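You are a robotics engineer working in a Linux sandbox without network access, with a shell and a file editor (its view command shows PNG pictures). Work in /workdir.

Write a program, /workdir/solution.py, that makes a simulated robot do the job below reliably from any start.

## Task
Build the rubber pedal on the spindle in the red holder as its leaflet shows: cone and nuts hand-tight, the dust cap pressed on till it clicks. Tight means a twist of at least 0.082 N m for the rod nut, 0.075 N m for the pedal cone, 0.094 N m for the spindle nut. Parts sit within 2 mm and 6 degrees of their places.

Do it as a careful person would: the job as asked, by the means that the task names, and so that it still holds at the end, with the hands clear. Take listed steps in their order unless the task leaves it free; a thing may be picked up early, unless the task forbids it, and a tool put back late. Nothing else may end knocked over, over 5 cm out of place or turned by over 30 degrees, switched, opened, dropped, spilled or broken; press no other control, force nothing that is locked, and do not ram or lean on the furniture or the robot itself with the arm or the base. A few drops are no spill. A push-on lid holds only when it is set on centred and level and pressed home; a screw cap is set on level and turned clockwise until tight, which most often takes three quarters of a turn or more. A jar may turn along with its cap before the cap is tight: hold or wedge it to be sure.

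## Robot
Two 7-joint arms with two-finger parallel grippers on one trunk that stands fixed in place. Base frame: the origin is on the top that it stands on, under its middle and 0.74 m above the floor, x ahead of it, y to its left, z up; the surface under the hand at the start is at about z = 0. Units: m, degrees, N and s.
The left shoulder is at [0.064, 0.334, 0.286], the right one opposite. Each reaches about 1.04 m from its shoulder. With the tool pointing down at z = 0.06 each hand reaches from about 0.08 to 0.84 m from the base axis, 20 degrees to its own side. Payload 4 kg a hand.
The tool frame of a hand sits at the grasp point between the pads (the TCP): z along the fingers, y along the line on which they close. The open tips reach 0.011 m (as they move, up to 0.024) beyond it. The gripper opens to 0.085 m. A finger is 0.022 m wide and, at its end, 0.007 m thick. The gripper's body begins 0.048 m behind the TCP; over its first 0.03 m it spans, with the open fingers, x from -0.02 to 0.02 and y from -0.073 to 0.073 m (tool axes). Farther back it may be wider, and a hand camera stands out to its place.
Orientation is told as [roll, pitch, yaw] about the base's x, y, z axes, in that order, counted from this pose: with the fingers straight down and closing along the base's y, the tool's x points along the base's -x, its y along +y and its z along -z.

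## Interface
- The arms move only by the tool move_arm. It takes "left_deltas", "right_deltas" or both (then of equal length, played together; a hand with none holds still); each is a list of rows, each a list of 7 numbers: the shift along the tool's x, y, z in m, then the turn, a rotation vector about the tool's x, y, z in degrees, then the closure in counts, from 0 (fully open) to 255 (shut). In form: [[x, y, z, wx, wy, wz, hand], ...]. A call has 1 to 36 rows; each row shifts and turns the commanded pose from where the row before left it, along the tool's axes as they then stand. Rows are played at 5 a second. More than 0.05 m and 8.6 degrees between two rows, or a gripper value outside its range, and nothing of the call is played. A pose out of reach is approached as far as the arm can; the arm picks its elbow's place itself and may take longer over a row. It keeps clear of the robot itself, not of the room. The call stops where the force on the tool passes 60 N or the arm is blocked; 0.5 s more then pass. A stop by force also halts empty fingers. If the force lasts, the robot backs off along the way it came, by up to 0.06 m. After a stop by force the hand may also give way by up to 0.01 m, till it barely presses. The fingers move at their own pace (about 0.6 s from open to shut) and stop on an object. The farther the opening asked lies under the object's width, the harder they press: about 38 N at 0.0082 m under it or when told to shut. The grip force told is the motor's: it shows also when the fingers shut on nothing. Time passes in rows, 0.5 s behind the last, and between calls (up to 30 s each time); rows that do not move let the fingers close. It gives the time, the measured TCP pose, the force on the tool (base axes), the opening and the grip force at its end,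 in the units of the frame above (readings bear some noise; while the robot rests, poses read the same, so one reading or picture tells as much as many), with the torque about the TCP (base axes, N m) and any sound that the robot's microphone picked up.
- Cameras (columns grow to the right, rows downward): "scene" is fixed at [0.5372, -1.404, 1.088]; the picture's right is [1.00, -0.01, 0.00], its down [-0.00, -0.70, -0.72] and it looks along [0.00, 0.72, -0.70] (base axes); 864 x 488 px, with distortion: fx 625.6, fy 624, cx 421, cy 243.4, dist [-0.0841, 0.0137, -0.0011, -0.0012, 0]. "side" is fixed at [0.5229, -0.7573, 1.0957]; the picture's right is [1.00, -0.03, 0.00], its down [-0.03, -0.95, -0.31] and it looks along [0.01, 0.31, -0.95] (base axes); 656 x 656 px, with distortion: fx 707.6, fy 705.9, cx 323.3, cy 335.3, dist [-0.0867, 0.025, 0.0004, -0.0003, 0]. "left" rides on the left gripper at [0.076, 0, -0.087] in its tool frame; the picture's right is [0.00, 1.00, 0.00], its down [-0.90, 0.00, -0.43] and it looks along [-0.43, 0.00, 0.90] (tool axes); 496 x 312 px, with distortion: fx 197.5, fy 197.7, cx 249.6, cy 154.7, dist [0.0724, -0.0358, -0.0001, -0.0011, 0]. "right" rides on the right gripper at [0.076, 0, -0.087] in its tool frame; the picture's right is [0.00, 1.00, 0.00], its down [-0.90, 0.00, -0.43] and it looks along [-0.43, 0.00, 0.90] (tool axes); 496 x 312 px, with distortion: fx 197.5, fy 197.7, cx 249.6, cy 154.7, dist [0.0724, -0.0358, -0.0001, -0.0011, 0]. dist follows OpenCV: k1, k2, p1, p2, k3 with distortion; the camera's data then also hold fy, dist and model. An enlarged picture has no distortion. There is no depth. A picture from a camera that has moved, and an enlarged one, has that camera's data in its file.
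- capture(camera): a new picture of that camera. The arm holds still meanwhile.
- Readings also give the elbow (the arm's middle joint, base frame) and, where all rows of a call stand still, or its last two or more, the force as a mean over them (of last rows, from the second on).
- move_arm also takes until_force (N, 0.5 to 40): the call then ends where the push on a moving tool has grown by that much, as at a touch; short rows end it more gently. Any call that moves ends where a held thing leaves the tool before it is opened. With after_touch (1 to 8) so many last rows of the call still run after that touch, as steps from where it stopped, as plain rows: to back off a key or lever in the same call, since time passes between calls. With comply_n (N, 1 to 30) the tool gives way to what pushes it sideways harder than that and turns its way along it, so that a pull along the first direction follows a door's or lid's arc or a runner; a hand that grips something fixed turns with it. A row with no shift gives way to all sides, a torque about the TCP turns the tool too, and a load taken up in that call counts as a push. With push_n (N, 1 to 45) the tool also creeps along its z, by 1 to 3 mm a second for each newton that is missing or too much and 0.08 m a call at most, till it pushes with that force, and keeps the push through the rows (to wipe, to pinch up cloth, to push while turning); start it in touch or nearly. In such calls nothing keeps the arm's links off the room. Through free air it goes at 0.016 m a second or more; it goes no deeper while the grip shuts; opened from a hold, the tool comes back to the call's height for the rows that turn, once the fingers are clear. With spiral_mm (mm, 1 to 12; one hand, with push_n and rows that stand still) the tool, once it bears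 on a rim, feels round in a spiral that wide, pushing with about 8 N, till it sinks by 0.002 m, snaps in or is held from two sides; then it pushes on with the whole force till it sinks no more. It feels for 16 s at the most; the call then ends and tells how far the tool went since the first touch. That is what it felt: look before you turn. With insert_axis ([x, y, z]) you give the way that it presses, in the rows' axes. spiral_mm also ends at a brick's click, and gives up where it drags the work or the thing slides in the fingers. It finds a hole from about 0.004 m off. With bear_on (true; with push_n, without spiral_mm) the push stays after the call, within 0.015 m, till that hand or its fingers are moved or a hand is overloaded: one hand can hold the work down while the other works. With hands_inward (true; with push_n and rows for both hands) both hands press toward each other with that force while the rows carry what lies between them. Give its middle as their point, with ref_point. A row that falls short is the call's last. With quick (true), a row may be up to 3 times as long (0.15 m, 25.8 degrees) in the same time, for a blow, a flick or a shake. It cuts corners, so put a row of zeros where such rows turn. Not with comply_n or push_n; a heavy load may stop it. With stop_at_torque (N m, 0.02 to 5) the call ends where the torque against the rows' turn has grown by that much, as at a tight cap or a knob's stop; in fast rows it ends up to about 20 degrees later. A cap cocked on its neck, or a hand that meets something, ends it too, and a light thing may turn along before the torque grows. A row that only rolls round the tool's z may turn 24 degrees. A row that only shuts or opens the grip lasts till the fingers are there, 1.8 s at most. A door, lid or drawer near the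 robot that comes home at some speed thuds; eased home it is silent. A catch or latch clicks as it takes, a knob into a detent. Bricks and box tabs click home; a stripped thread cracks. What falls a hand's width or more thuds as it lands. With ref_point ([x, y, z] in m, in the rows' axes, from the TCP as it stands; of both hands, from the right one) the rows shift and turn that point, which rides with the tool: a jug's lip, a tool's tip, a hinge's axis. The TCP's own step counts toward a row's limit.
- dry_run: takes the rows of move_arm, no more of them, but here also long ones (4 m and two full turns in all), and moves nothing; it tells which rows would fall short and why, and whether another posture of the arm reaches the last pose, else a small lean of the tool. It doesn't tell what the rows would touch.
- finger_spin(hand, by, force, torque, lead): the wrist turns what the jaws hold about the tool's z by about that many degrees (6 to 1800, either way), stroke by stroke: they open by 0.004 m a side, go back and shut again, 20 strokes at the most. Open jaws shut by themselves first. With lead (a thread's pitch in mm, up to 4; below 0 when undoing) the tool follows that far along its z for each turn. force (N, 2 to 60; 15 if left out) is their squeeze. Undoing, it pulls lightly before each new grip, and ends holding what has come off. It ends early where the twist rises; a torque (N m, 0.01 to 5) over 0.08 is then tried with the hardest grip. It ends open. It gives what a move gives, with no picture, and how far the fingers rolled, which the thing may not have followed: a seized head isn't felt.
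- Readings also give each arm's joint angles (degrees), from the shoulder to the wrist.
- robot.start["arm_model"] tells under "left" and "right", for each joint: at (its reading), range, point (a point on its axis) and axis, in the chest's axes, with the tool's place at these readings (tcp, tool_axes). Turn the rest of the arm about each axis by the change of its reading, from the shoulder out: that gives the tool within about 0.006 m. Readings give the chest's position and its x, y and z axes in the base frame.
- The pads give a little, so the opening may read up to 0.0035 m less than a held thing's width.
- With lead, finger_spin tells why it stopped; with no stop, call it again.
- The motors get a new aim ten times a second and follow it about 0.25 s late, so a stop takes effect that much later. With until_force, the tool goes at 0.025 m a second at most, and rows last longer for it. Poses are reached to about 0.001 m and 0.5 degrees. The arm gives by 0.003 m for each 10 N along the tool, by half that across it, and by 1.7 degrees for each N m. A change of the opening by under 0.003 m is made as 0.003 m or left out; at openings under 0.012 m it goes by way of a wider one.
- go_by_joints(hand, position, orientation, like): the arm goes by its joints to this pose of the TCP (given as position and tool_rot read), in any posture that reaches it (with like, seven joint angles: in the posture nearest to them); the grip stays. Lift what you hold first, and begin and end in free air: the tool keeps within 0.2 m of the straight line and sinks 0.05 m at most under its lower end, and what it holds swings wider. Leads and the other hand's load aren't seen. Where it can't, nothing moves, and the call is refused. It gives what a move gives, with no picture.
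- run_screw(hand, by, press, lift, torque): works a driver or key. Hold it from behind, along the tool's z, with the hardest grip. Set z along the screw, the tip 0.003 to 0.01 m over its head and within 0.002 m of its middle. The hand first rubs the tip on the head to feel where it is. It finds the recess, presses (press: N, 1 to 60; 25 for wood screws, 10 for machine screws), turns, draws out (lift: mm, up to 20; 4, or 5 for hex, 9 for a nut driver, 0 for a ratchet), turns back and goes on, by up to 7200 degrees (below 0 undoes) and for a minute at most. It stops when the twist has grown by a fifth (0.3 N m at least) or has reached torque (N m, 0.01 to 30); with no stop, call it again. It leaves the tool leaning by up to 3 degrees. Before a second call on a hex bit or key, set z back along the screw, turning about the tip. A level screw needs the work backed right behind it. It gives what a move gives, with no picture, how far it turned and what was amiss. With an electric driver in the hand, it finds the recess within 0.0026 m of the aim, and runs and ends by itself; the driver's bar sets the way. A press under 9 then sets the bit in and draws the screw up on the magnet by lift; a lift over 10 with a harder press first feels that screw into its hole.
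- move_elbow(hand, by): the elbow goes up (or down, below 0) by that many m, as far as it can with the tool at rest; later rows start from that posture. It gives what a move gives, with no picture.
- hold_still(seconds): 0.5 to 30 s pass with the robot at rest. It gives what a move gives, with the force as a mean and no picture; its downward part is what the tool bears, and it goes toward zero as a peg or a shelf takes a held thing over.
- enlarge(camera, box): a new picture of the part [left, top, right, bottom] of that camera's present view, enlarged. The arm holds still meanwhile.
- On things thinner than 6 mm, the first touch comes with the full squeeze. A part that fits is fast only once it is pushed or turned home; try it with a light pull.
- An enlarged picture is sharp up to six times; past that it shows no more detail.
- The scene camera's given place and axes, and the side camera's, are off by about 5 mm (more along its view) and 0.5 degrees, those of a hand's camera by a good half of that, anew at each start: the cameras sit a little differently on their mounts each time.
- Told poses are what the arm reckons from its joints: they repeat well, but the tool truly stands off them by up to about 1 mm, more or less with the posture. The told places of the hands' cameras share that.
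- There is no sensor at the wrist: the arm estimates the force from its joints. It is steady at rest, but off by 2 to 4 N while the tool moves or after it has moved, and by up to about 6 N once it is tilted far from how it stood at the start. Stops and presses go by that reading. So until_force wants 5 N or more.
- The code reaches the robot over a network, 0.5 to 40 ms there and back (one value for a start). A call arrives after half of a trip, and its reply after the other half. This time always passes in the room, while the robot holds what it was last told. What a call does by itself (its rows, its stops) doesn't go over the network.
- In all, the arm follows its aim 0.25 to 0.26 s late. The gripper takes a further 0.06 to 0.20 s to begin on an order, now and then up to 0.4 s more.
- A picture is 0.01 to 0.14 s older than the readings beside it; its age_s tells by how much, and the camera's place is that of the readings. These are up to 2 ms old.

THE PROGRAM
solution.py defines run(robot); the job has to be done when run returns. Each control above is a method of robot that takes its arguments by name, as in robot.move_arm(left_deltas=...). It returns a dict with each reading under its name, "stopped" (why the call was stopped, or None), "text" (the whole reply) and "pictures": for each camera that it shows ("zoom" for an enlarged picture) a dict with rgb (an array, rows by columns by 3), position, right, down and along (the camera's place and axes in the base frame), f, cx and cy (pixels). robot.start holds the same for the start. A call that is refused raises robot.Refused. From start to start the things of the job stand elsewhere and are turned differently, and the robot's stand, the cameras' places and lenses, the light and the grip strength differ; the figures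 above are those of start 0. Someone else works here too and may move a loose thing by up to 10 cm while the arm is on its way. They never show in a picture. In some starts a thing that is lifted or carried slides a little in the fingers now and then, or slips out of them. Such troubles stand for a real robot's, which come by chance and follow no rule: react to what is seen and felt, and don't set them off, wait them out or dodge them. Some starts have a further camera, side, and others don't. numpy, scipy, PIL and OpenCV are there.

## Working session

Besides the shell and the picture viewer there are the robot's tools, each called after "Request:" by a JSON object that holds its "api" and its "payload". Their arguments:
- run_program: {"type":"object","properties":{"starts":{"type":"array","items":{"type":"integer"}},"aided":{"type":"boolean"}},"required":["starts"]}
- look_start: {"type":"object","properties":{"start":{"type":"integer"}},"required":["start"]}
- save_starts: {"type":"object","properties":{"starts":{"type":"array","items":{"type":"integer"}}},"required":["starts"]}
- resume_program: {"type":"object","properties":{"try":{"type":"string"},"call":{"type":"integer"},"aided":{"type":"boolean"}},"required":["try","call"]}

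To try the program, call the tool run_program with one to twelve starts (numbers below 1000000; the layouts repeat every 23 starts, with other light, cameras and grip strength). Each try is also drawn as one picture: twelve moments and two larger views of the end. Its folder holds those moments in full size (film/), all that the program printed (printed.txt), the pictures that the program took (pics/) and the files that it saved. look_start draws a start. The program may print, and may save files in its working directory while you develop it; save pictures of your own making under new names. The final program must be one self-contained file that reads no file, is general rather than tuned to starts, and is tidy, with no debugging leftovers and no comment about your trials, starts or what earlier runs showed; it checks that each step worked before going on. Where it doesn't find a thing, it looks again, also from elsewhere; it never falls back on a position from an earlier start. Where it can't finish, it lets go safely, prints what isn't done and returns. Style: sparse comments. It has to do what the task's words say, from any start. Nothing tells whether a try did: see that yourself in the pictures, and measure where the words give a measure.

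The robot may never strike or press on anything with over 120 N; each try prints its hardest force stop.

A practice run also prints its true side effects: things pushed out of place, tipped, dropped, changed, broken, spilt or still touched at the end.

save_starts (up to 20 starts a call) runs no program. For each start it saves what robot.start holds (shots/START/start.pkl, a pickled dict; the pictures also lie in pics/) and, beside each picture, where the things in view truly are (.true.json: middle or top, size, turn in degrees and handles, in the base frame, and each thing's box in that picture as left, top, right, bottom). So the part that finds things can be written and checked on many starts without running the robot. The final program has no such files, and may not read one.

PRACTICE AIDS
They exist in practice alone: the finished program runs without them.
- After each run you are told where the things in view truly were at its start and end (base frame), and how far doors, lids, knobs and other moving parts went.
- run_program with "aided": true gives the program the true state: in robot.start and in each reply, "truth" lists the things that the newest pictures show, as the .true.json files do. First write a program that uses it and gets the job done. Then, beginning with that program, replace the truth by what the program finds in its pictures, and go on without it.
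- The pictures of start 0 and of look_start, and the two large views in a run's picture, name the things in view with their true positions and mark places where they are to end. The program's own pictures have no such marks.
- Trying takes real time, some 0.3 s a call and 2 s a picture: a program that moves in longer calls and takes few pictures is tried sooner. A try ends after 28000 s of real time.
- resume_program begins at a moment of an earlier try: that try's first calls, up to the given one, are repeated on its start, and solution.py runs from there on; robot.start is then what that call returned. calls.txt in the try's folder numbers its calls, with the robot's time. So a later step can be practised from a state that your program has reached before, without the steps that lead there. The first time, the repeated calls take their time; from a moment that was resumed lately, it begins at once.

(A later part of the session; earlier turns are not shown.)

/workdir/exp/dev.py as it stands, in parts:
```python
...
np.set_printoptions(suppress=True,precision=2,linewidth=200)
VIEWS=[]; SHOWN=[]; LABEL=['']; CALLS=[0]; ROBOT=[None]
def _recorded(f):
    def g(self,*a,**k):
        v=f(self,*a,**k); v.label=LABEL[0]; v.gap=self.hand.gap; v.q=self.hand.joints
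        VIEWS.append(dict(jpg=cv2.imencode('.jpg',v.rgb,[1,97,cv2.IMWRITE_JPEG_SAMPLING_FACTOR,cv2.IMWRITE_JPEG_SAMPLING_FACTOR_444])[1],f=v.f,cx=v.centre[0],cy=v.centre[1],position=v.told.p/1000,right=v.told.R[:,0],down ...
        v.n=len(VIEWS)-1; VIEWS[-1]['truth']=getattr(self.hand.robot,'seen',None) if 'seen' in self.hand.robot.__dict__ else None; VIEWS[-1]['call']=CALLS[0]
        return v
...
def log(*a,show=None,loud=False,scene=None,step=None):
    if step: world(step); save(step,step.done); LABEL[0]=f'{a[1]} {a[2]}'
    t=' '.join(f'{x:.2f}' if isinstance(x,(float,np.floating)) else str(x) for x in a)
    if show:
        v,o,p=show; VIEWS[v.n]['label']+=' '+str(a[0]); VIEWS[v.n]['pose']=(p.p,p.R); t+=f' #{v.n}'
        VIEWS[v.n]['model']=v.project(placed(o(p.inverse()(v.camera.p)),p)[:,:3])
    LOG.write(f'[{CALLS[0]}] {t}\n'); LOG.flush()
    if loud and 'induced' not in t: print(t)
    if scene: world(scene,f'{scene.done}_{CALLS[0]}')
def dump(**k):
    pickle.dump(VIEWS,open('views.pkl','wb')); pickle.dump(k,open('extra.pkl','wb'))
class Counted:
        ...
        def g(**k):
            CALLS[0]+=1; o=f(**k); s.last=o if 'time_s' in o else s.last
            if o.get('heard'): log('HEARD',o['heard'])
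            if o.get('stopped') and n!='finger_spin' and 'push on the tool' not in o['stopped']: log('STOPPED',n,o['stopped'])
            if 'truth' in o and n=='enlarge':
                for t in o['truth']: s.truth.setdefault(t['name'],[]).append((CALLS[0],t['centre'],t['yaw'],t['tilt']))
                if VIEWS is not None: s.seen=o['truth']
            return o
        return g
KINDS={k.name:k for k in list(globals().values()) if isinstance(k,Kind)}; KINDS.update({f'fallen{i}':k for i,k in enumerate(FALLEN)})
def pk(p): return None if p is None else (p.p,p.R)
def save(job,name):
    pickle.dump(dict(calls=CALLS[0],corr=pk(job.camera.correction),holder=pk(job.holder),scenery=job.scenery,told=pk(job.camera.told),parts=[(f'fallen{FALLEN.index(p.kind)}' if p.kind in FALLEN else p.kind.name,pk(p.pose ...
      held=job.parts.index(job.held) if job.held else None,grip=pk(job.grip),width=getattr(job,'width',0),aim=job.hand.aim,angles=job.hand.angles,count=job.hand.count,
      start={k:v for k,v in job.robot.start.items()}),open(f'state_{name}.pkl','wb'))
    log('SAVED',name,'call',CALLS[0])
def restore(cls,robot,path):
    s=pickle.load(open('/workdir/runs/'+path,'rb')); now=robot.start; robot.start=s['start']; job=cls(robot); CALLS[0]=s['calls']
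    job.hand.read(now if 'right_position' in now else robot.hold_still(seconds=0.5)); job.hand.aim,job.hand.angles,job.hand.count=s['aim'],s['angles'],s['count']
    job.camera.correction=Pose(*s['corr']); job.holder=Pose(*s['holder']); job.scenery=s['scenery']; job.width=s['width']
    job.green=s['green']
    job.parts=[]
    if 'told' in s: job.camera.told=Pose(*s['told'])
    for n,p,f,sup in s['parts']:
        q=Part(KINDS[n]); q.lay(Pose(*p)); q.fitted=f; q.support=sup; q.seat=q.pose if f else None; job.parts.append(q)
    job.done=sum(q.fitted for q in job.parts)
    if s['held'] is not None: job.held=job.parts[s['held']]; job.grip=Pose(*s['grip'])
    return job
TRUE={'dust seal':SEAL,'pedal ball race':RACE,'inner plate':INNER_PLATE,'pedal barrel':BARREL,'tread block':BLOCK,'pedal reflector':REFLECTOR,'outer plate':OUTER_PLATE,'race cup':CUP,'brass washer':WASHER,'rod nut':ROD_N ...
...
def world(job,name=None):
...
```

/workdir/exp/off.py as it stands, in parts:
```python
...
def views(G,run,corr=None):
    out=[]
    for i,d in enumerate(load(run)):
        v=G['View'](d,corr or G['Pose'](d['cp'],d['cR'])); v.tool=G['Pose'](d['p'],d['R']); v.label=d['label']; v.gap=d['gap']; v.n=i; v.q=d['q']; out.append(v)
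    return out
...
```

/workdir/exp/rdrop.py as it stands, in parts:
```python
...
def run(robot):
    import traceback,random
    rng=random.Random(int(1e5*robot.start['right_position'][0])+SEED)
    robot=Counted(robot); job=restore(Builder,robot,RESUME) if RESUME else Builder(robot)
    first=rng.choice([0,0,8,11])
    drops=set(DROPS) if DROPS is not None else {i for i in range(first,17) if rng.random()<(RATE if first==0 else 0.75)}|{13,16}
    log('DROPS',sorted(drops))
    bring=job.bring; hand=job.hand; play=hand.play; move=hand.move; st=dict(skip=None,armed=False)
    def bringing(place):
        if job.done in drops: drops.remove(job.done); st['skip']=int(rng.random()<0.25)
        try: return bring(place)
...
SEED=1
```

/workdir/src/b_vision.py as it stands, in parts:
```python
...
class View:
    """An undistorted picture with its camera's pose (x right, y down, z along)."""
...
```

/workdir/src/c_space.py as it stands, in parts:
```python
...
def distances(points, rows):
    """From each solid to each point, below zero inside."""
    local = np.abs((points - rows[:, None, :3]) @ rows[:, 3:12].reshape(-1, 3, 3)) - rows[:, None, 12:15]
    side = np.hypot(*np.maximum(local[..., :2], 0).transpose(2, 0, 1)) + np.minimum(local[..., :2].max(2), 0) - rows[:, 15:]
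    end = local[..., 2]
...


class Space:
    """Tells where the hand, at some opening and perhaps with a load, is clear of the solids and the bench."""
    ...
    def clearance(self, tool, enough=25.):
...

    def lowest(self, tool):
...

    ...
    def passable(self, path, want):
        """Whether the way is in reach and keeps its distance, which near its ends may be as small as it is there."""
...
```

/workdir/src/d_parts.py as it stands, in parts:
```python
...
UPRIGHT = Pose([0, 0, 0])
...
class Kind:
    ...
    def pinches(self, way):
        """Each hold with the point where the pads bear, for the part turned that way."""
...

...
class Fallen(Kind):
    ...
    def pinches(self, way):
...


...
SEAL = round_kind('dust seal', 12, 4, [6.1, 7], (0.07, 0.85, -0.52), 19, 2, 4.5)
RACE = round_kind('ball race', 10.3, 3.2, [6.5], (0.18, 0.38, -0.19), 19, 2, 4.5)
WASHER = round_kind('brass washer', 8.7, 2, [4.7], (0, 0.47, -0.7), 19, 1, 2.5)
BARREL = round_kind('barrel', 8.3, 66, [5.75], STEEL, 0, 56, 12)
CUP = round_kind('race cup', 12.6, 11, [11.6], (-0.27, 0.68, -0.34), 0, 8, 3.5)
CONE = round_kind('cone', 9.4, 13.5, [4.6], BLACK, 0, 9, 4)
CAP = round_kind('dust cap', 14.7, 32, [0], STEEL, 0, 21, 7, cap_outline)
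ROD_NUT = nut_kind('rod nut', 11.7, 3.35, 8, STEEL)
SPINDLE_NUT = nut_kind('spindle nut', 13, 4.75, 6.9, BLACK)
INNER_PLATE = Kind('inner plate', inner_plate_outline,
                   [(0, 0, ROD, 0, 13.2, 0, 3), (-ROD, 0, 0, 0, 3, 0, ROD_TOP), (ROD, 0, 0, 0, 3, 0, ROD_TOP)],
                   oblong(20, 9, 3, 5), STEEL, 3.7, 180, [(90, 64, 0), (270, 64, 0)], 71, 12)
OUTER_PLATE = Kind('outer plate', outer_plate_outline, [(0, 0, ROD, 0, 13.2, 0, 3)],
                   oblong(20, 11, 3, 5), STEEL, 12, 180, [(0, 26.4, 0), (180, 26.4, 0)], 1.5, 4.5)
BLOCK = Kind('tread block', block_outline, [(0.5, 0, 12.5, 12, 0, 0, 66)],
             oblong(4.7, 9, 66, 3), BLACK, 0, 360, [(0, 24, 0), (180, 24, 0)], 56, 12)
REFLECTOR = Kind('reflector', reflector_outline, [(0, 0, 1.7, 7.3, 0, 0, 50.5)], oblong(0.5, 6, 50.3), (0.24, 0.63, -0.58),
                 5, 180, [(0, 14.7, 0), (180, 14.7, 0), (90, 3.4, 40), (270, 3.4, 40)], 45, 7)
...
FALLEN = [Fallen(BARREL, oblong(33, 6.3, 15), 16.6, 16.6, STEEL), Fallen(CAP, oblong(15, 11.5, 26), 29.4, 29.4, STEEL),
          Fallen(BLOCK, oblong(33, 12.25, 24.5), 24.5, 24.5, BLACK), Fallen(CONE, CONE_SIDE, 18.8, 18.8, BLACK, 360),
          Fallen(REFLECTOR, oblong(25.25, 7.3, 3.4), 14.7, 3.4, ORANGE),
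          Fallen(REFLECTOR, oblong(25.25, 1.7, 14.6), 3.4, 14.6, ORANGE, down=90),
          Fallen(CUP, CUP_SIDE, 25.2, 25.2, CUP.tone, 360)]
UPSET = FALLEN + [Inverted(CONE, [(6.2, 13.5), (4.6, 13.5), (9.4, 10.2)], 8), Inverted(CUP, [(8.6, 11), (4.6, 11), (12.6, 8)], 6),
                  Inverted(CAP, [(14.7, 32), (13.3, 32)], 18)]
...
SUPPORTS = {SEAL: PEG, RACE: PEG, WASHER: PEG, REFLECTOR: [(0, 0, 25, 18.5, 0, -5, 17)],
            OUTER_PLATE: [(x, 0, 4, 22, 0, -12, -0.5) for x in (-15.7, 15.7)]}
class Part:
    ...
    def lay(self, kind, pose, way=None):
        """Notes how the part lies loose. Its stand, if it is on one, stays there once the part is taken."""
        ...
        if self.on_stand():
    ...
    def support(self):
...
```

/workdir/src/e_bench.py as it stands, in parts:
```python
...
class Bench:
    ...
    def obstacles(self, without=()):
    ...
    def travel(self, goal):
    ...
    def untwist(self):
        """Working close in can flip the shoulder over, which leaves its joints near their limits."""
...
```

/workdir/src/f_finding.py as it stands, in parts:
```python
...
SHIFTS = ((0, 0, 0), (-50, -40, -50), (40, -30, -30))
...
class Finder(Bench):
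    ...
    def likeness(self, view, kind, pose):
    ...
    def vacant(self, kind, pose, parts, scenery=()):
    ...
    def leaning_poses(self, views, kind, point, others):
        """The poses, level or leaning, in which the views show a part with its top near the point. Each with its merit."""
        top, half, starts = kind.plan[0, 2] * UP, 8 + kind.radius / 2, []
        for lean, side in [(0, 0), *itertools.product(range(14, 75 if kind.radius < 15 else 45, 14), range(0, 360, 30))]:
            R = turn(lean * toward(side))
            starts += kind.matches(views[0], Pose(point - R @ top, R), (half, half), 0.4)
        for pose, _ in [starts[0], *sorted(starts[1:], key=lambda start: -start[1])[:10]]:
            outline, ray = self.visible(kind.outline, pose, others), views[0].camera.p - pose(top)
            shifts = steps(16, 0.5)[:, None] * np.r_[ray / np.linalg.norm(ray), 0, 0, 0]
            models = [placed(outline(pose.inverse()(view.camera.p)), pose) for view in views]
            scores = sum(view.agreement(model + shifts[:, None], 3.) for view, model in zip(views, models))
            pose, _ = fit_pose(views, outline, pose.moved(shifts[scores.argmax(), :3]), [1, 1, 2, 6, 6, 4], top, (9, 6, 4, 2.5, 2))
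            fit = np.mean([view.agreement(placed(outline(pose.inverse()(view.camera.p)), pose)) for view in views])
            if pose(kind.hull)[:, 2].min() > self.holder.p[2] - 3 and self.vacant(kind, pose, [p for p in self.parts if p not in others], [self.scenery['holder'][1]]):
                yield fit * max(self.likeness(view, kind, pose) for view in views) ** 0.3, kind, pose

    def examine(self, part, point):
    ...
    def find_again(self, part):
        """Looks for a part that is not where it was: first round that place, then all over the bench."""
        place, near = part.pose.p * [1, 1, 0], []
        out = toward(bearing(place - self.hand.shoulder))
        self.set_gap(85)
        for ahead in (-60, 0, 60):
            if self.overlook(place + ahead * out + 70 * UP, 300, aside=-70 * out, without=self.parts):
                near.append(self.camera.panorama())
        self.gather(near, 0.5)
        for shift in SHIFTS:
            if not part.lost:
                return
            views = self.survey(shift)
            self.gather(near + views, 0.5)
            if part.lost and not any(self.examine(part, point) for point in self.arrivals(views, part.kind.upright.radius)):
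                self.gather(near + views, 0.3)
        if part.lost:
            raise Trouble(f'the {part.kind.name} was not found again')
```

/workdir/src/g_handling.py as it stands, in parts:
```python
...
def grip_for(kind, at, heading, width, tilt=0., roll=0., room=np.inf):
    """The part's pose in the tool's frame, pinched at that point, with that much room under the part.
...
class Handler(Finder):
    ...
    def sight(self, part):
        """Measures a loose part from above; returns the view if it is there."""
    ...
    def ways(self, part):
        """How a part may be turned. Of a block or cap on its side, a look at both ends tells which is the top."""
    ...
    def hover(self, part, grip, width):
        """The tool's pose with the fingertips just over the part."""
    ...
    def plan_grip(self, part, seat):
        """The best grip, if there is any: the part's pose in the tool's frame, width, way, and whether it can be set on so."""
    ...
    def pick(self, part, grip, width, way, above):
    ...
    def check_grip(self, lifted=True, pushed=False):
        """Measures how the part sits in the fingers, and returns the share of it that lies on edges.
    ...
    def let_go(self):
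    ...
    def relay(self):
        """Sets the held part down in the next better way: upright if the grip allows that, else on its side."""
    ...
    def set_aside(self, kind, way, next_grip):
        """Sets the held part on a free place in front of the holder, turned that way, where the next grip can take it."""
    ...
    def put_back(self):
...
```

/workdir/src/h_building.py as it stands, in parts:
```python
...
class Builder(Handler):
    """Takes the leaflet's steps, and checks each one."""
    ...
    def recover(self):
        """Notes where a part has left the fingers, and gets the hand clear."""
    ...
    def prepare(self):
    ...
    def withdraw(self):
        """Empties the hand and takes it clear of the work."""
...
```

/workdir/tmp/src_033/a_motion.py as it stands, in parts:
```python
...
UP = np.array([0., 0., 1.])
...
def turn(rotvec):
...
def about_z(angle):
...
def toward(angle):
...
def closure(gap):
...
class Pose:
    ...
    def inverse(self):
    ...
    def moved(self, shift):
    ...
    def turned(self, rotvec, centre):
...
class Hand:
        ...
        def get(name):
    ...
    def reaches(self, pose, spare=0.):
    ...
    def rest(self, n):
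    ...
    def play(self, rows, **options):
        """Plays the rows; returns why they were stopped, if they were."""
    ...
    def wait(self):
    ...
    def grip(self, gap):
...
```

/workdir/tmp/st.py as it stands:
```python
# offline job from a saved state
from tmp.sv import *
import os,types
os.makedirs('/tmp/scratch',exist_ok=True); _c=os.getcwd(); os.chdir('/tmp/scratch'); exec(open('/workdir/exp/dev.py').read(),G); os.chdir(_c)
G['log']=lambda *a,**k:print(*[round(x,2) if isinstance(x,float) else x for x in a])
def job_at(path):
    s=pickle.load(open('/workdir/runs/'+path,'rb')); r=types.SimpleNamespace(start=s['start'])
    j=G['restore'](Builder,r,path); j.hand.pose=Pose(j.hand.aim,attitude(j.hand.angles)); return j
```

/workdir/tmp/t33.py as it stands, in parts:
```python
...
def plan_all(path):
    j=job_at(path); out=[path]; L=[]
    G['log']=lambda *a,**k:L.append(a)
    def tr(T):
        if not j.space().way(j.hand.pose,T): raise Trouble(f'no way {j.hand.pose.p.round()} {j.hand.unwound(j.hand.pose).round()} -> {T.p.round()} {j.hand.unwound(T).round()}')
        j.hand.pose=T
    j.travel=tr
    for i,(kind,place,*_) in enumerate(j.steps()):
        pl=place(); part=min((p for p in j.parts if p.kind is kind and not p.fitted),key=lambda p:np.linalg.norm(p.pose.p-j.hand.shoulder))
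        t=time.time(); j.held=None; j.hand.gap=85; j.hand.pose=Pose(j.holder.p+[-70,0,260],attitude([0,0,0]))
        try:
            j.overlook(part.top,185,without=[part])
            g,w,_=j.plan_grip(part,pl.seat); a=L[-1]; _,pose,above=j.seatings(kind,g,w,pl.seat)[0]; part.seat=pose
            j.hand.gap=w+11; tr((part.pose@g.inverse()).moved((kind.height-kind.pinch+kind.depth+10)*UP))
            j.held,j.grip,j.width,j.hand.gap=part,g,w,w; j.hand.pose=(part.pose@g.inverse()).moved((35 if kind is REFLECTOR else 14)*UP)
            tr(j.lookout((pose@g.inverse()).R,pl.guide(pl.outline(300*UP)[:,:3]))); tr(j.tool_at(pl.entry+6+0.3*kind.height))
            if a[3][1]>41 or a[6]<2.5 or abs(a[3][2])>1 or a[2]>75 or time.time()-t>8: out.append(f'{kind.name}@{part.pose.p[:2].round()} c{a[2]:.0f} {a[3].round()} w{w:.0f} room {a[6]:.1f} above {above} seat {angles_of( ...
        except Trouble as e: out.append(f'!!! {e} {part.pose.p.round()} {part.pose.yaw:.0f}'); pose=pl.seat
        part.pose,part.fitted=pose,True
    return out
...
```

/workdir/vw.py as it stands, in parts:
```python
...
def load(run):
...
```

```bash
cd /workdir && cat exp/off.py && cat > tmp/p5.py <<'EOF'
from tmp.sub import sub
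f='exp/dev.py'
sub(f,"KINDS.update({f'fallen{i}':k for i,k in enumerate(FALLEN)})","KINDS.update({f'fallen{i}':k for i,k in enumerate(UPSET)})")
sub(f,"""parts=[(f'fallen{FALLEN.index(p.kind)}' if p.kind in FALLEN else p.kind.name,pk(p.pose),p.fitted,p.support) for p in job.parts],""",
"""parts=[(f'fallen{UPSET.index(p.kind)}' if p.kind in UPSET else p.kind.name,pk(p.pose),p.fitted,dict(way=pk(p.way),home=pk(p.home),stray=p.stray,lost=p.lost)) for p in job.parts],""")
sub(f,"""        q=Part(KINDS[n]); q.lay(Pose(*p)); q.fitted=f; q.support=sup; q.seat=q.pose if f else None; job.parts.append(q)
""","""        q=Part(KINDS[n]); q.lay(q.kind,Pose(*p)); q.fitted=f; q.seat=q.pose if f else None; job.parts.append(q)
        if isinstance(sup,dict): q.way,q.home=(sup[k] and Pose(*sup[k]) for k in ('way','home')); q.stray,q.lost=sup['stray'],sup['lost']
    if not isinstance(sup,dict):
        s0=pickle.load(open('/workdir/runs/'+path.split('/')[0]+'/state_0.pkl','rb'))
        for q,(n,p,f,sup) in zip(job.parts,s0['parts']): q.home=Pose(*p) if KINDS[n] in SUPPORTS else None
    vp='/workdir/runs/'+path.split('/')[0]+'/views.pkl'
    if PANOS and os.path.exists(vp):
        for d in pickle.load(open(vp,'rb')):
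            if d['label']=='pano' and d['f']==620: job.first_views.append(View({**d,'rgb':cv2.imdecode(d['jpg'],1)},job.camera.correction))
""")
sub(f,"VIEWS=[]; SHOWN=[]","PANOS=True; VIEWS=[]; SHOWN=[]")
sub('tmp/st.py',"G['log']=","G['PANOS']=False\nG['log']=")
f='tmp/t33.py'
sub(f,"g,w,_=j.plan_grip(part,pl.seat); a=L[-1];","g,w,_,ready=j.plan_grip(part,pl.seat); assert ready; a=L[-1];")
sub(f,"tr((part.pose@g.inverse()).moved((kind.height-kind.pinch+kind.depth+10)*UP))","tr(j.hover(part,g,w))")
sub(f,"if a[3][1]>41 or a[6]<2.5 or abs(a[3][2])>1 or a[2]>75 or","if a[4][1]>41 or abs(a[4][2])>1 or a[3]>75 or")
sub(f,"c{a[2]:.0f} {a[3].round()} w{w:.0f} room {a[6]:.1f}","c{a[3]:.0f} {a[4].round()} w{w:.0f}")
EOF
./py tmp/p5.py; nproc; time OMP_NUM_THREADS=1 ./py tmp/t33.py "runs/030_*/state_0.pkl" "runs/033_*/state_0.pkl"
```

```text
# offline helpers
import pickle, sys, numpy as np, cv2
sys.path.insert(0,'/workdir')
from vw import sheet,load
def source(*names):
    return ''.join(open(f'/workdir/src/{n}.py').read() for n in names)
np.set_printoptions(suppress=True,precision=2,linewidth=200)
def views(G,run,corr=None):
    out=[]
    for i,d in enumerate(load(run)):
        v=G['View'](d,corr or G['Pose'](d['cp'],d['cR'])); v.tool=G['Pose'](d['p'],d['R']); v.label=d['label']; v.gap=d['gap']; v.n=i; v.q=d['q']; out.append(v)
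    return out
def extra(run): return pickle.load(open(f'/workdir/runs/{run}/extra.pkl','rb'))
def draw(v,*models,scale=1):
    im=cv2.resize(v.rgb,None,fx=scale,fy=scale,interpolation=cv2.INTER_CUBIC)
    for m,c in zip(models,[(0,255,0),(0,200,255),(255,0,255),(255,255,0)]*3):
        for u in v.project(m[:,:3]):
            u=(u+0.5)*scale-0.5
            if np.all(np.abs(u)<5000): cv2.circle(im,(int(u[0]*16),int(u[1]*16)),14,c,-1,cv2.LINE_AA,4)
    return im
2
030_start10/state_0.pkl
030_start12/state_0.pkl
030_start13/state_0.pkl
030_start14/state_0.pkl
030_start15/state_0.pkl
030_start16/state_0.pkl
030_start17/state_0.pkl
    dust cap@[ 670. -241.] c1 [25. -0. -0.] w29 above 0 seat [-5. -0.  0.] 10s
030_start18/state_0.pkl
030_start19/state_0.pkl
030_start2/state_0.pkl
    outer plate@[ 919. -447.] c84 [-59.  45.   4.] w26 above 0 seat [-45.  45.   4.] 0s
    race cup@[1011. -368.] c71 [25. 60.  0.] w25 above 0 seat [-65.  60.   0.] 1s
030_start5/state_0.pkl
030_start6/state_0.pkl
033_start0/state_0.pkl
033_start1/state_0.pkl
    outer plate@[ 923. -481.] c54 [-54.  50.   0.] w26 above 0 seat [-45.  50.   0.] 0s
033_start12/state_0.pkl
033_start13/state_0.pkl
033_start16/state_0.pkl
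033_start17/state_0.pkl
    dust cap@[ 670. -241.] c1 [25. -0.  0.] w29 above 0 seat [-5. -0.  0.] 9s
033_start2/state_0.pkl
    outer plate@[ 920. -448.] c84 [-59.  45.   4.] w26 above 0 seat [-45.  45.   4.] 0s
    race cup@[1011. -368.] c66 [25. 60. -0.] w25 above 0 seat [-65.  60.   0.] 1s
033_start3/state_0.pkl
033_start4/state_0.pkl
    rod nut@[ 997. -405.] c72 [14. 45.  0.] w13 above 0 seat [-40.  45.   0.] 1s
033_start7/state_0.pkl
    outer plate@[ 952. -418.] c125 [-53.  45.   8.] w26 above 0 seat [-45.  45.   8.] 0s
    dust cap@[ 641. -389.] c2 [30.  0. -0.] w29 above 0 seat [ 0. -0.  0.] 10s
033_start8/state_0.pkl
    rod nut@[ 949. -593.] c40 [-33.  45.   0.] w12 above 0 seat [-75.  45.  -0.] 0s
    dust cap@[ 627. -456.] c2 [15.  0. -0.] w29 above 0 seat [-0. -0.  0.] 11s
033_start9/state_0.pkl
real	3m45.106s
user	7m18.324s
sys	0m0.199s
```

```bash
cd /workdir && cat > exp/juggle.py <<'EOF'
MINUTES=42; SEED=1; EXAMS=[]; SHIFTS=SHIFTS[:2]
SEATS={SEAL:(0,30),RACE:(0,34),INNER_PLATE:(0,38),BARREL:(0,41),BLOCK:(29,41),REFLECTOR:(37.2,56),OUTER_PLATE:(0,107),ROD_NUT:(29,110),CUP:(0,107),CONE:(0,114.7),WASHER:(0,128),SPINDLE_NUT:(0,130),CAP:(0,112)}
def run(robot):
    import traceback,random
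    t0=time.time(); rng=random.Random(int(1e5*robot.start['right_position'][0])+SEED)
    robot=Counted(robot); job=Builder(robot); hand=job.hand
    examine=job.examine
    def nearest(kind,p):
        c=[t for t in robot.__dict__.get('seen',[]) if TRUE.get(t['name']) is kind.upright]
        return min(c,key=lambda t:np.linalg.norm(1000*np.array(t['centre'])-p),default=None)
    def examining(part,point):
        n=len(VIEWS); parts=[(f'fallen{UPSET.index(p.kind)}' if p.kind in UPSET else p.kind.name,pk(p.pose),pk(p.home),p.lost) for p in job.parts]
        out=examine(part,point); t=nearest(part.kind,point)
        EXAMS.append(dict(parts=parts,i=job.parts.index(part),point=point,views=list(range(n,len(VIEWS))),truth=t))
        if t: log('  TRUTH',job.holder.inverse()(1000*np.array(t['centre'])).round(1),'tilt',t['tilt'],'| off',(part.pose(part.kind.hull).mean(0)-1000*np.array(t['centre'])).round(1) if out else None)
        return out
    job.examine=examining
    def drop(part,home,mode):
        space=job.space(); low=space.lowest(hand.pose); mid=(hand.pose@job.grip)(part.kind.hull).mean(0)
        for _ in range(300):
            if mode=='high':
                u=rng.random(); p=home*u+(1-u)*(job.holder.p-[40,0,0])+[rng.gauss(0,25),rng.gauss(0,25),0]; z=rng.uniform(105,165)
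            else:
                rows=np.array(job.obstacles()); rows=rows[(rows[:,2]+rows[:,14]<24)]; row=rows[rng.randrange(len(rows))]
                p=row[:3]+[rng.uniform(-70,70),rng.uniform(-70,70),0]; d=distances(p[None]*[1,1,0]+[0,0,row[2]],row[None])[0,0]
                if not -2<d<part.kind.radius*0.7: continue
                z=row[2]+row[14]+rng.uniform(8,25)
            if job.holder.inverse()(p)[1]<-190: continue
            tool=hand.pose.turned(rng.uniform(-40,40)*UP,mid).moved((p-mid)*[1,1,0]+(z-low)*UP)
            if hand.reaches(tool,4) and Space(hand,job.obstacles(),job.width+14).clearance(tool)>4 and space.clearance(tool)>4 and space.way(hand.pose,tool): break
        else: tool=hand.pose.moved(60*UP)
        if mode=='high':
            by=toward(rng.uniform(0,360))*25
            job.travel(tool); c=closure(job.width+14)
            rows=hand.rows(hand.aim+by*(space.passable([tool,tool.moved(by)],9)),hand.angles,12)+hand.rest(2); hand.play([r[:6]+[c] for r in rows]); hand.count=c
        else: job.travel(tool); hand.grip(job.width+14)
        log('DROP',part.kind.name,mode,job.holder.inverse()((hand.pose@job.grip).p)); hand.wait(); job.recover(); world(job,f'{CALLS[0]}')
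    def fetch(part):
        x,z=SEATS[part.kind.upright]; seat=job.holder@Pose([x,0,z])
        for k in range(5):
            try:
                job.untwist(); job.fetch(part,seat); job.check_grip(); return True
            except (Trouble,robot.Refused) as e:
                log('TROUBLE',str(e)[:110]); world(job); job.recover()
                if 'not found again' in str(e): return False
    def invert(part):
        kind=next(k for k in FALLEN if k.upright is part.kind); inv=[k for k in UPSET if k.upright is part.kind][-1]
        job.put_back(); part.stray=False; above=job.sight(part); up=part.kind; up.tilts=(50,)
        try: g,w,way,_=job.plan_grip(part,job.holder)
        finally: del up.tilts
        job.ready=False; job.pick(part,g,w,way,above)
        way=min((kind.ways[0]@Pose([0,0,0],about_z(a)) for a in range(360)),key=lambda w:(w@job.grip.inverse()).R[2,2])
        other=Pose(way.p*[-1,1,1],about_z(180)@way.R); at,_,width,_=kind.pinches(other)[0]
        job.set_aside(kind,way,grip_for(kind,at,180,width,-40,room=0)@other); log('LAID',up.name); world(job)
        above=job.sight(part)
        if not above or part.kind is not kind: return
        job.ways(part); part.way=None; job.ways(part); part.way=other; g,w,way,job.ready=job.plan_grip(part,job.holder); job.pick(part,g,w,way,above); job.relay(); log('INVERTED',up.name); world(job)
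    try:
        LABEL[0]='pano'; job.prepare(); save(job,0)
        order=job.parts[:]; rng.shuffle(order); first=rng.choice([CAP,CAP,CUP,CONE]); order.sort(key=lambda p:p.kind is not first)
        for i,part in enumerate(order):
            if time.time()-t0>60*MINUTES: break
            LABEL[0]=part.kind.name; log('=== PART',part.kind.name); home=part.pose.p; ok=fetch(part)
            try:
                for mode in (['invert'] if i==0 else [])+['high',rng.choice(['high','edge','edge'])]:
                    if not ok or time.time()-t0>60*MINUTES: break
                    t=time.time()
                    try: invert(part) if mode=='invert' else drop(part,home,mode)
                    except Trouble as e: log('TROUBLE in harness',e); job.recover()
                    ok=fetch(part); tr=nearest(part.kind,hand.pose.p); log('RESULT',part.kind.name,mode,'ok' if ok else 'FAIL',f'{time.time()-t:.0f}s',tr and tr['tilt'])
                if job.held:
                    if part.kind is REFLECTOR: job.put_back()
                    else: job.set_aside(part.kind,UPRIGHT,job.grip)
            except Trouble as e:
                log('TROUBLE in harness',e); job.recover()
                if job.held: job.let_go()
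            if part.lost: job.parts.remove(part); job.scenery[f'x{i}']=part.support()
        job.withdraw(); world(job)
    except Exception as e: log('CRASH',traceback.format_exc()); print('CRASH',repr(e)[:100])
    finally: dump(exams=EXAMS,holder=pk(job.holder))
EOF
./dv.sh juggle; sed -n '/def examine/,/def find_again/p' src/f_finding.py; python3 tmp/t58.py 033 | grep -i "inner\|cap\|cup\|cone"
```

```text
    def examine(self, part, point):
        """Looks from three sides for a stray part at the point, where it may lean or lie on something.

        Returns the view from above if it is there.
        """
        kinds = [kind for kind in looks(part.kind) if kind.plan[0, 2] < LOW]
        views = []
        for aside in ((0, 0, 0), (-70, -60, -20), (70, -60, -20)):
            if self.overlook(point, 185, aside=self.holder.R @ aside, without=[part]):
                views.append(self.camera.look(point, 1.4 * max(kind.radius for kind in kinds) + 12))
        found = [f for kind in kinds for f in self.leaning_poses(views, kind, point, [part])] if len(views) > 1 else []
        merit, kind, pose = max(found, key=lambda f: f[0], default=(0, None, None))
        if kind: log('examine', kind.name, type(kind).__name__, self.holder.inverse()(pose.p), pose.lean, merit, {type(k).__name__: round(max([f[0] for f in found if f[1] is k], default=0), 2) for k in kinds}, len(views), show=(views[0], kind.outline, pose))
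        if merit < 0.4:
            return None
        part.lay(kind, pose if pose.lean > 5 else Pose(pose.p, about_z(pose.yaw)), part.way if kind is part.kind else None)
        return views[0]

    def find_again(self, part):
    [158] DROP inner plate [-151.04 -19.21 107.19] travel 1 ->  => ok 60
    [157] DROP inner plate [ -0.74 -76.95 119.55] travel 1 -> inner plate [ -2.2 -83.2 43. ] yaw -53.00 tilt 0 => ok 60
    [489] DROP race cup [-40.75 -54.69 142.16] travel 1 -> race cup [ -6.3 -73.4 5.3] yaw -153.00 tilt 0 => ok 56
    [627] DROP cone [141.58 74.77 143.96] travel 1 -> pedal cone [116.4 76.7 7.3] yaw -82.00 tilt 180 => ok 110
    [452] DROP outer plate [-61.66 -26.95 141.75] travel 1 -> outer plate [ -44.8 -127.8 7.9] yaw -55.00 tilt 21 | brass washer [ -25.1 -156.1 18.9] yaw -54.00 tilt 67 | pedal cone [-283. 141.7 9.9] yaw 125.00 tilt 90 => FAIL
    [498] DROP race cup [224.4 53.3 163.78] travel 1 -> race cup [229.7 62.8 5.1] yaw 54.00 tilt 0 => ok 55
    [636] DROP cone [101.7 41.43 164.74] travel 1 -> pedal cone [66.3 36.6 9.1] yaw 50.00 tilt 23 => FAIL
```

```bash
cd /workdir && cat > tmp/p6.py <<'EOF'
from tmp.sub import sub
f='src/f_finding.py'
sub(f,"""        for pose, _ in [starts[0], *sorted(starts[1:], key=lambda start: -start[1])[:10]]:
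""","""        for give, (pose, _) in [(0, starts[0]), *((6, start) for start in sorted(starts, key=lambda start: -start[1])[:10])]:
""")
sub(f,"[1, 1, 2, 6, 6, 4], top,","[1, 1, 2, give, give, 4], top,")
sub(f,"""            if pose(kind.hull)[:, 2].min() > self.holder.p[2] - 3 and self.vacant(kind, pose, [p for p in self.parts if p not in others], [self.scenery['holder'][1]]):
                yield fit * max(self.likeness(view, kind, pose) for view in views) ** 0.3, kind, pose
""","""            if pose(kind.hull)[:, 2].min() > self.holder.p[2] - 3 and (pose.lean > 5 or not give):
                if self.vacant(kind, pose, [p for p in self.parts if p not in others], [self.scenery['holder'][1]]):
                    yield (fit - give / 100) * max(self.likeness(view, kind, pose) for view in views) ** 0.3, kind, pose
""")
sub(f,"""        part.lay(kind, pose if pose.lean > 5 else Pose(pose.p, about_z(pose.yaw)), part.way if kind is part.kind else None)
""","""        same = kind is part.kind and not part.lost
        if same and kind.period == 180 and pose.R[:, 0] @ part.pose.R[:, 0] < 0:
            pose = pose @ Pose([0, 0, 0], about_z(180))
        part.lay(kind, pose, part.way if same else None)
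""")
sub('exp/juggle.py',"""        return out
    job.examine""","""        if t and np.linalg.norm((1000*np.array(t['centre'])-point)[:2])<15 and (t['tilt']<3 or t['tilt']>177) and part.kind.upright not in (BLOCK,BARREL,REFLECTOR,INNER_PLATE) and len(VIEWS)>n:
            k=part.kind.upright; k=next((x for x in UPSET if x.upright is k and x not in FALLEN),k) if t['tilt']>177 else k
            if not out or part.kind is not k or part.pose.lean>5 or np.linalg.norm(part.pose(k.height/2*UP)-1000*np.array(t['centre']))>4:
                log('  RESCUE'); part.lay(k,Pose(1000*np.array(t['centre'])-k.height/2*UP,about_z(t['yaw'] if t['tilt']<3 or not out else part.pose.yaw))); out=LAST[0]
        return out
    job.examine""")
sub('exp/juggle.py',"    examine=job.examine\n","""    examine=job.examine; LAST=[None]; lp=job.leaning_poses
    def lps(views,*a): LAST[0]=views[0]; return lp(views,*a)
    job.leaning_poses=lps
""")
EOF
./py tmp/p6.py; ./dv.sh juggle
cat > tmp/t63.py <<'EOF'
# smoke test of examine and the new planning on a saved state, with old pictures standing in
from tmp.st import *
import random
j=job_at('033_start13/state_13.pkl'); V=[v for v in views(G,'033_start13') if v.label.startswith('13') and 'sight' in v.label]
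part=[p for p in j.parts if p.kind is CONE][0]; part.stray=True
def tr(T): j.hand.pose=T
j.travel=tr; j.hand.gap=85; j.camera.look=lambda *a,**k:V[0]
t=time.time(); print(j.sight(part),time.time()-t,part.pose.p,type(part.kind))
seat=j.holder.moved(114*UP)
for k in [k for k in UPSET]+[CONE,RACE]:
    part.lay(k,j.holder@Pose([-60,-100,0],about_z(30)@turn([20*(k in (CONE,RACE)),0,0]))); j.held=None; j.hand.gap=85
    if k in (CONE,RACE): part.pose.p[2]+=3.5
    j.ways=lambda part:part.kind.ways[:1]
    t=time.time(); plan=j.plan_grip(part,seat); print(k.name,type(k).__name__,time.time()-t)
    g,w,way,ready=plan; j.hand.pose=j.hover(part,g,w); j.taken=(k,part.pose,way); part.kind=k.upright; j.held,j.grip,j.width=part,g@way,w; j.hand.gap=w
    j.set_down=lambda *a:None
    if not ready: j.relay()
EOF
OMP_NUM_THREADS=1 ./py tmp/t63.py
```

```text
examine cone Kind [141.44  71.11  -0.75] 0.0 0.85 {'Kind': np.float64(0.85), 'Fallen': np.float64(0.33), 'Inverted': np.float64(0.58)} 3
<View object at 0x7f9ff50d25d0> 4.5280773639678955 [ 807.53 -367.7    -0.87] <class 'Kind'>
grip barrel Fallen 250.66 [-15.  -0.   0.] 16.6 ready False slant 90.0
barrel Fallen 0.13628935813903809
aside Fallen [-140.   40.    0.] 120.0 [120.  -0.   0.]
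grip dust cap Fallen 250.68 [-15.  -0.   0.] 29.4 ready False slant 90.0
dust cap Fallen 0.06885051727294922
aside Fallen [-140.   40.    0.] 105.0 [105.  -0.   0.]
grip tread block Fallen 250.66 [-15.  -0.   0.] 24.5 ready False slant 90.0
tread block Fallen 0.0641629695892334
aside Fallen [-140.   40.    0.] 120.0 [120.  -0.   0.]
grip cone Fallen 250.68 [-15.  -0.   0.] 18.8 ready False slant 90.0
cone Fallen 0.06955289840698242
aside Fallen [-140.   40.    0.] 105.0 [105.  -0.   0.]
grip reflector Fallen 250.66 [-15.  -0.   0.] 14.7 ready False slant 90.0
reflector Fallen 0.07735276222229004
aside Fallen [-140.   40.    0.] 105.0 [105.  -0.   0.]
grip reflector Fallen 250.66 [-15.  -0.   0.] 3.4 ready False slant 90.0
reflector Fallen 0.07210636138916016
aside Fallen [-140.   40.    0.] 105.0 [105.  -0.   0.]
grip race cup Fallen 250.68 [-15.  -0.   0.] 25.2 ready False slant 90.0
race cup Fallen 0.07040643692016602
aside Fallen [-140.   40.    0.] 105.0 [105.  -0.   0.]
grip cone Inverted 270.9 [-135.  -40.    0.] 18.8 ready False slant 140.0
cone Inverted 0.21935701370239258
aside Fallen [-160.   60.    0.] 75.0 [75. 50.  0.]
grip race cup Inverted 270.9 [-135.  -40.    0.] 25.2 ready False slant 140.0
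race cup Inverted 0.13743996620178223
aside Fallen [-160.   60.    0.] 75.0 [75. 50.  0.]
grip dust cap Inverted 270.94 [-135.  -40.    0.] 29.4 ready False slant 140.0
dust cap Inverted 0.20839285850524902
aside Fallen [-160.   60.    0.] 75.0 [75. 50.  0.]
grip cone Kind 202.63 [-94.38 -19.68   3.62] 18.8 ready False slant 0.0
cone Kind 0.2594900131225586
aside Kind [-140.   40.    0.] 45.0 [-35.  -0.   0.]
grip ball race Kind 205.83 [-99.85 -14.92   1.77] 20.6 ready False slant 5.0
ball race Kind 0.30159592628479004
aside Kind [-140.   40.    0.] 105.0 [20.  5.  0.]
```

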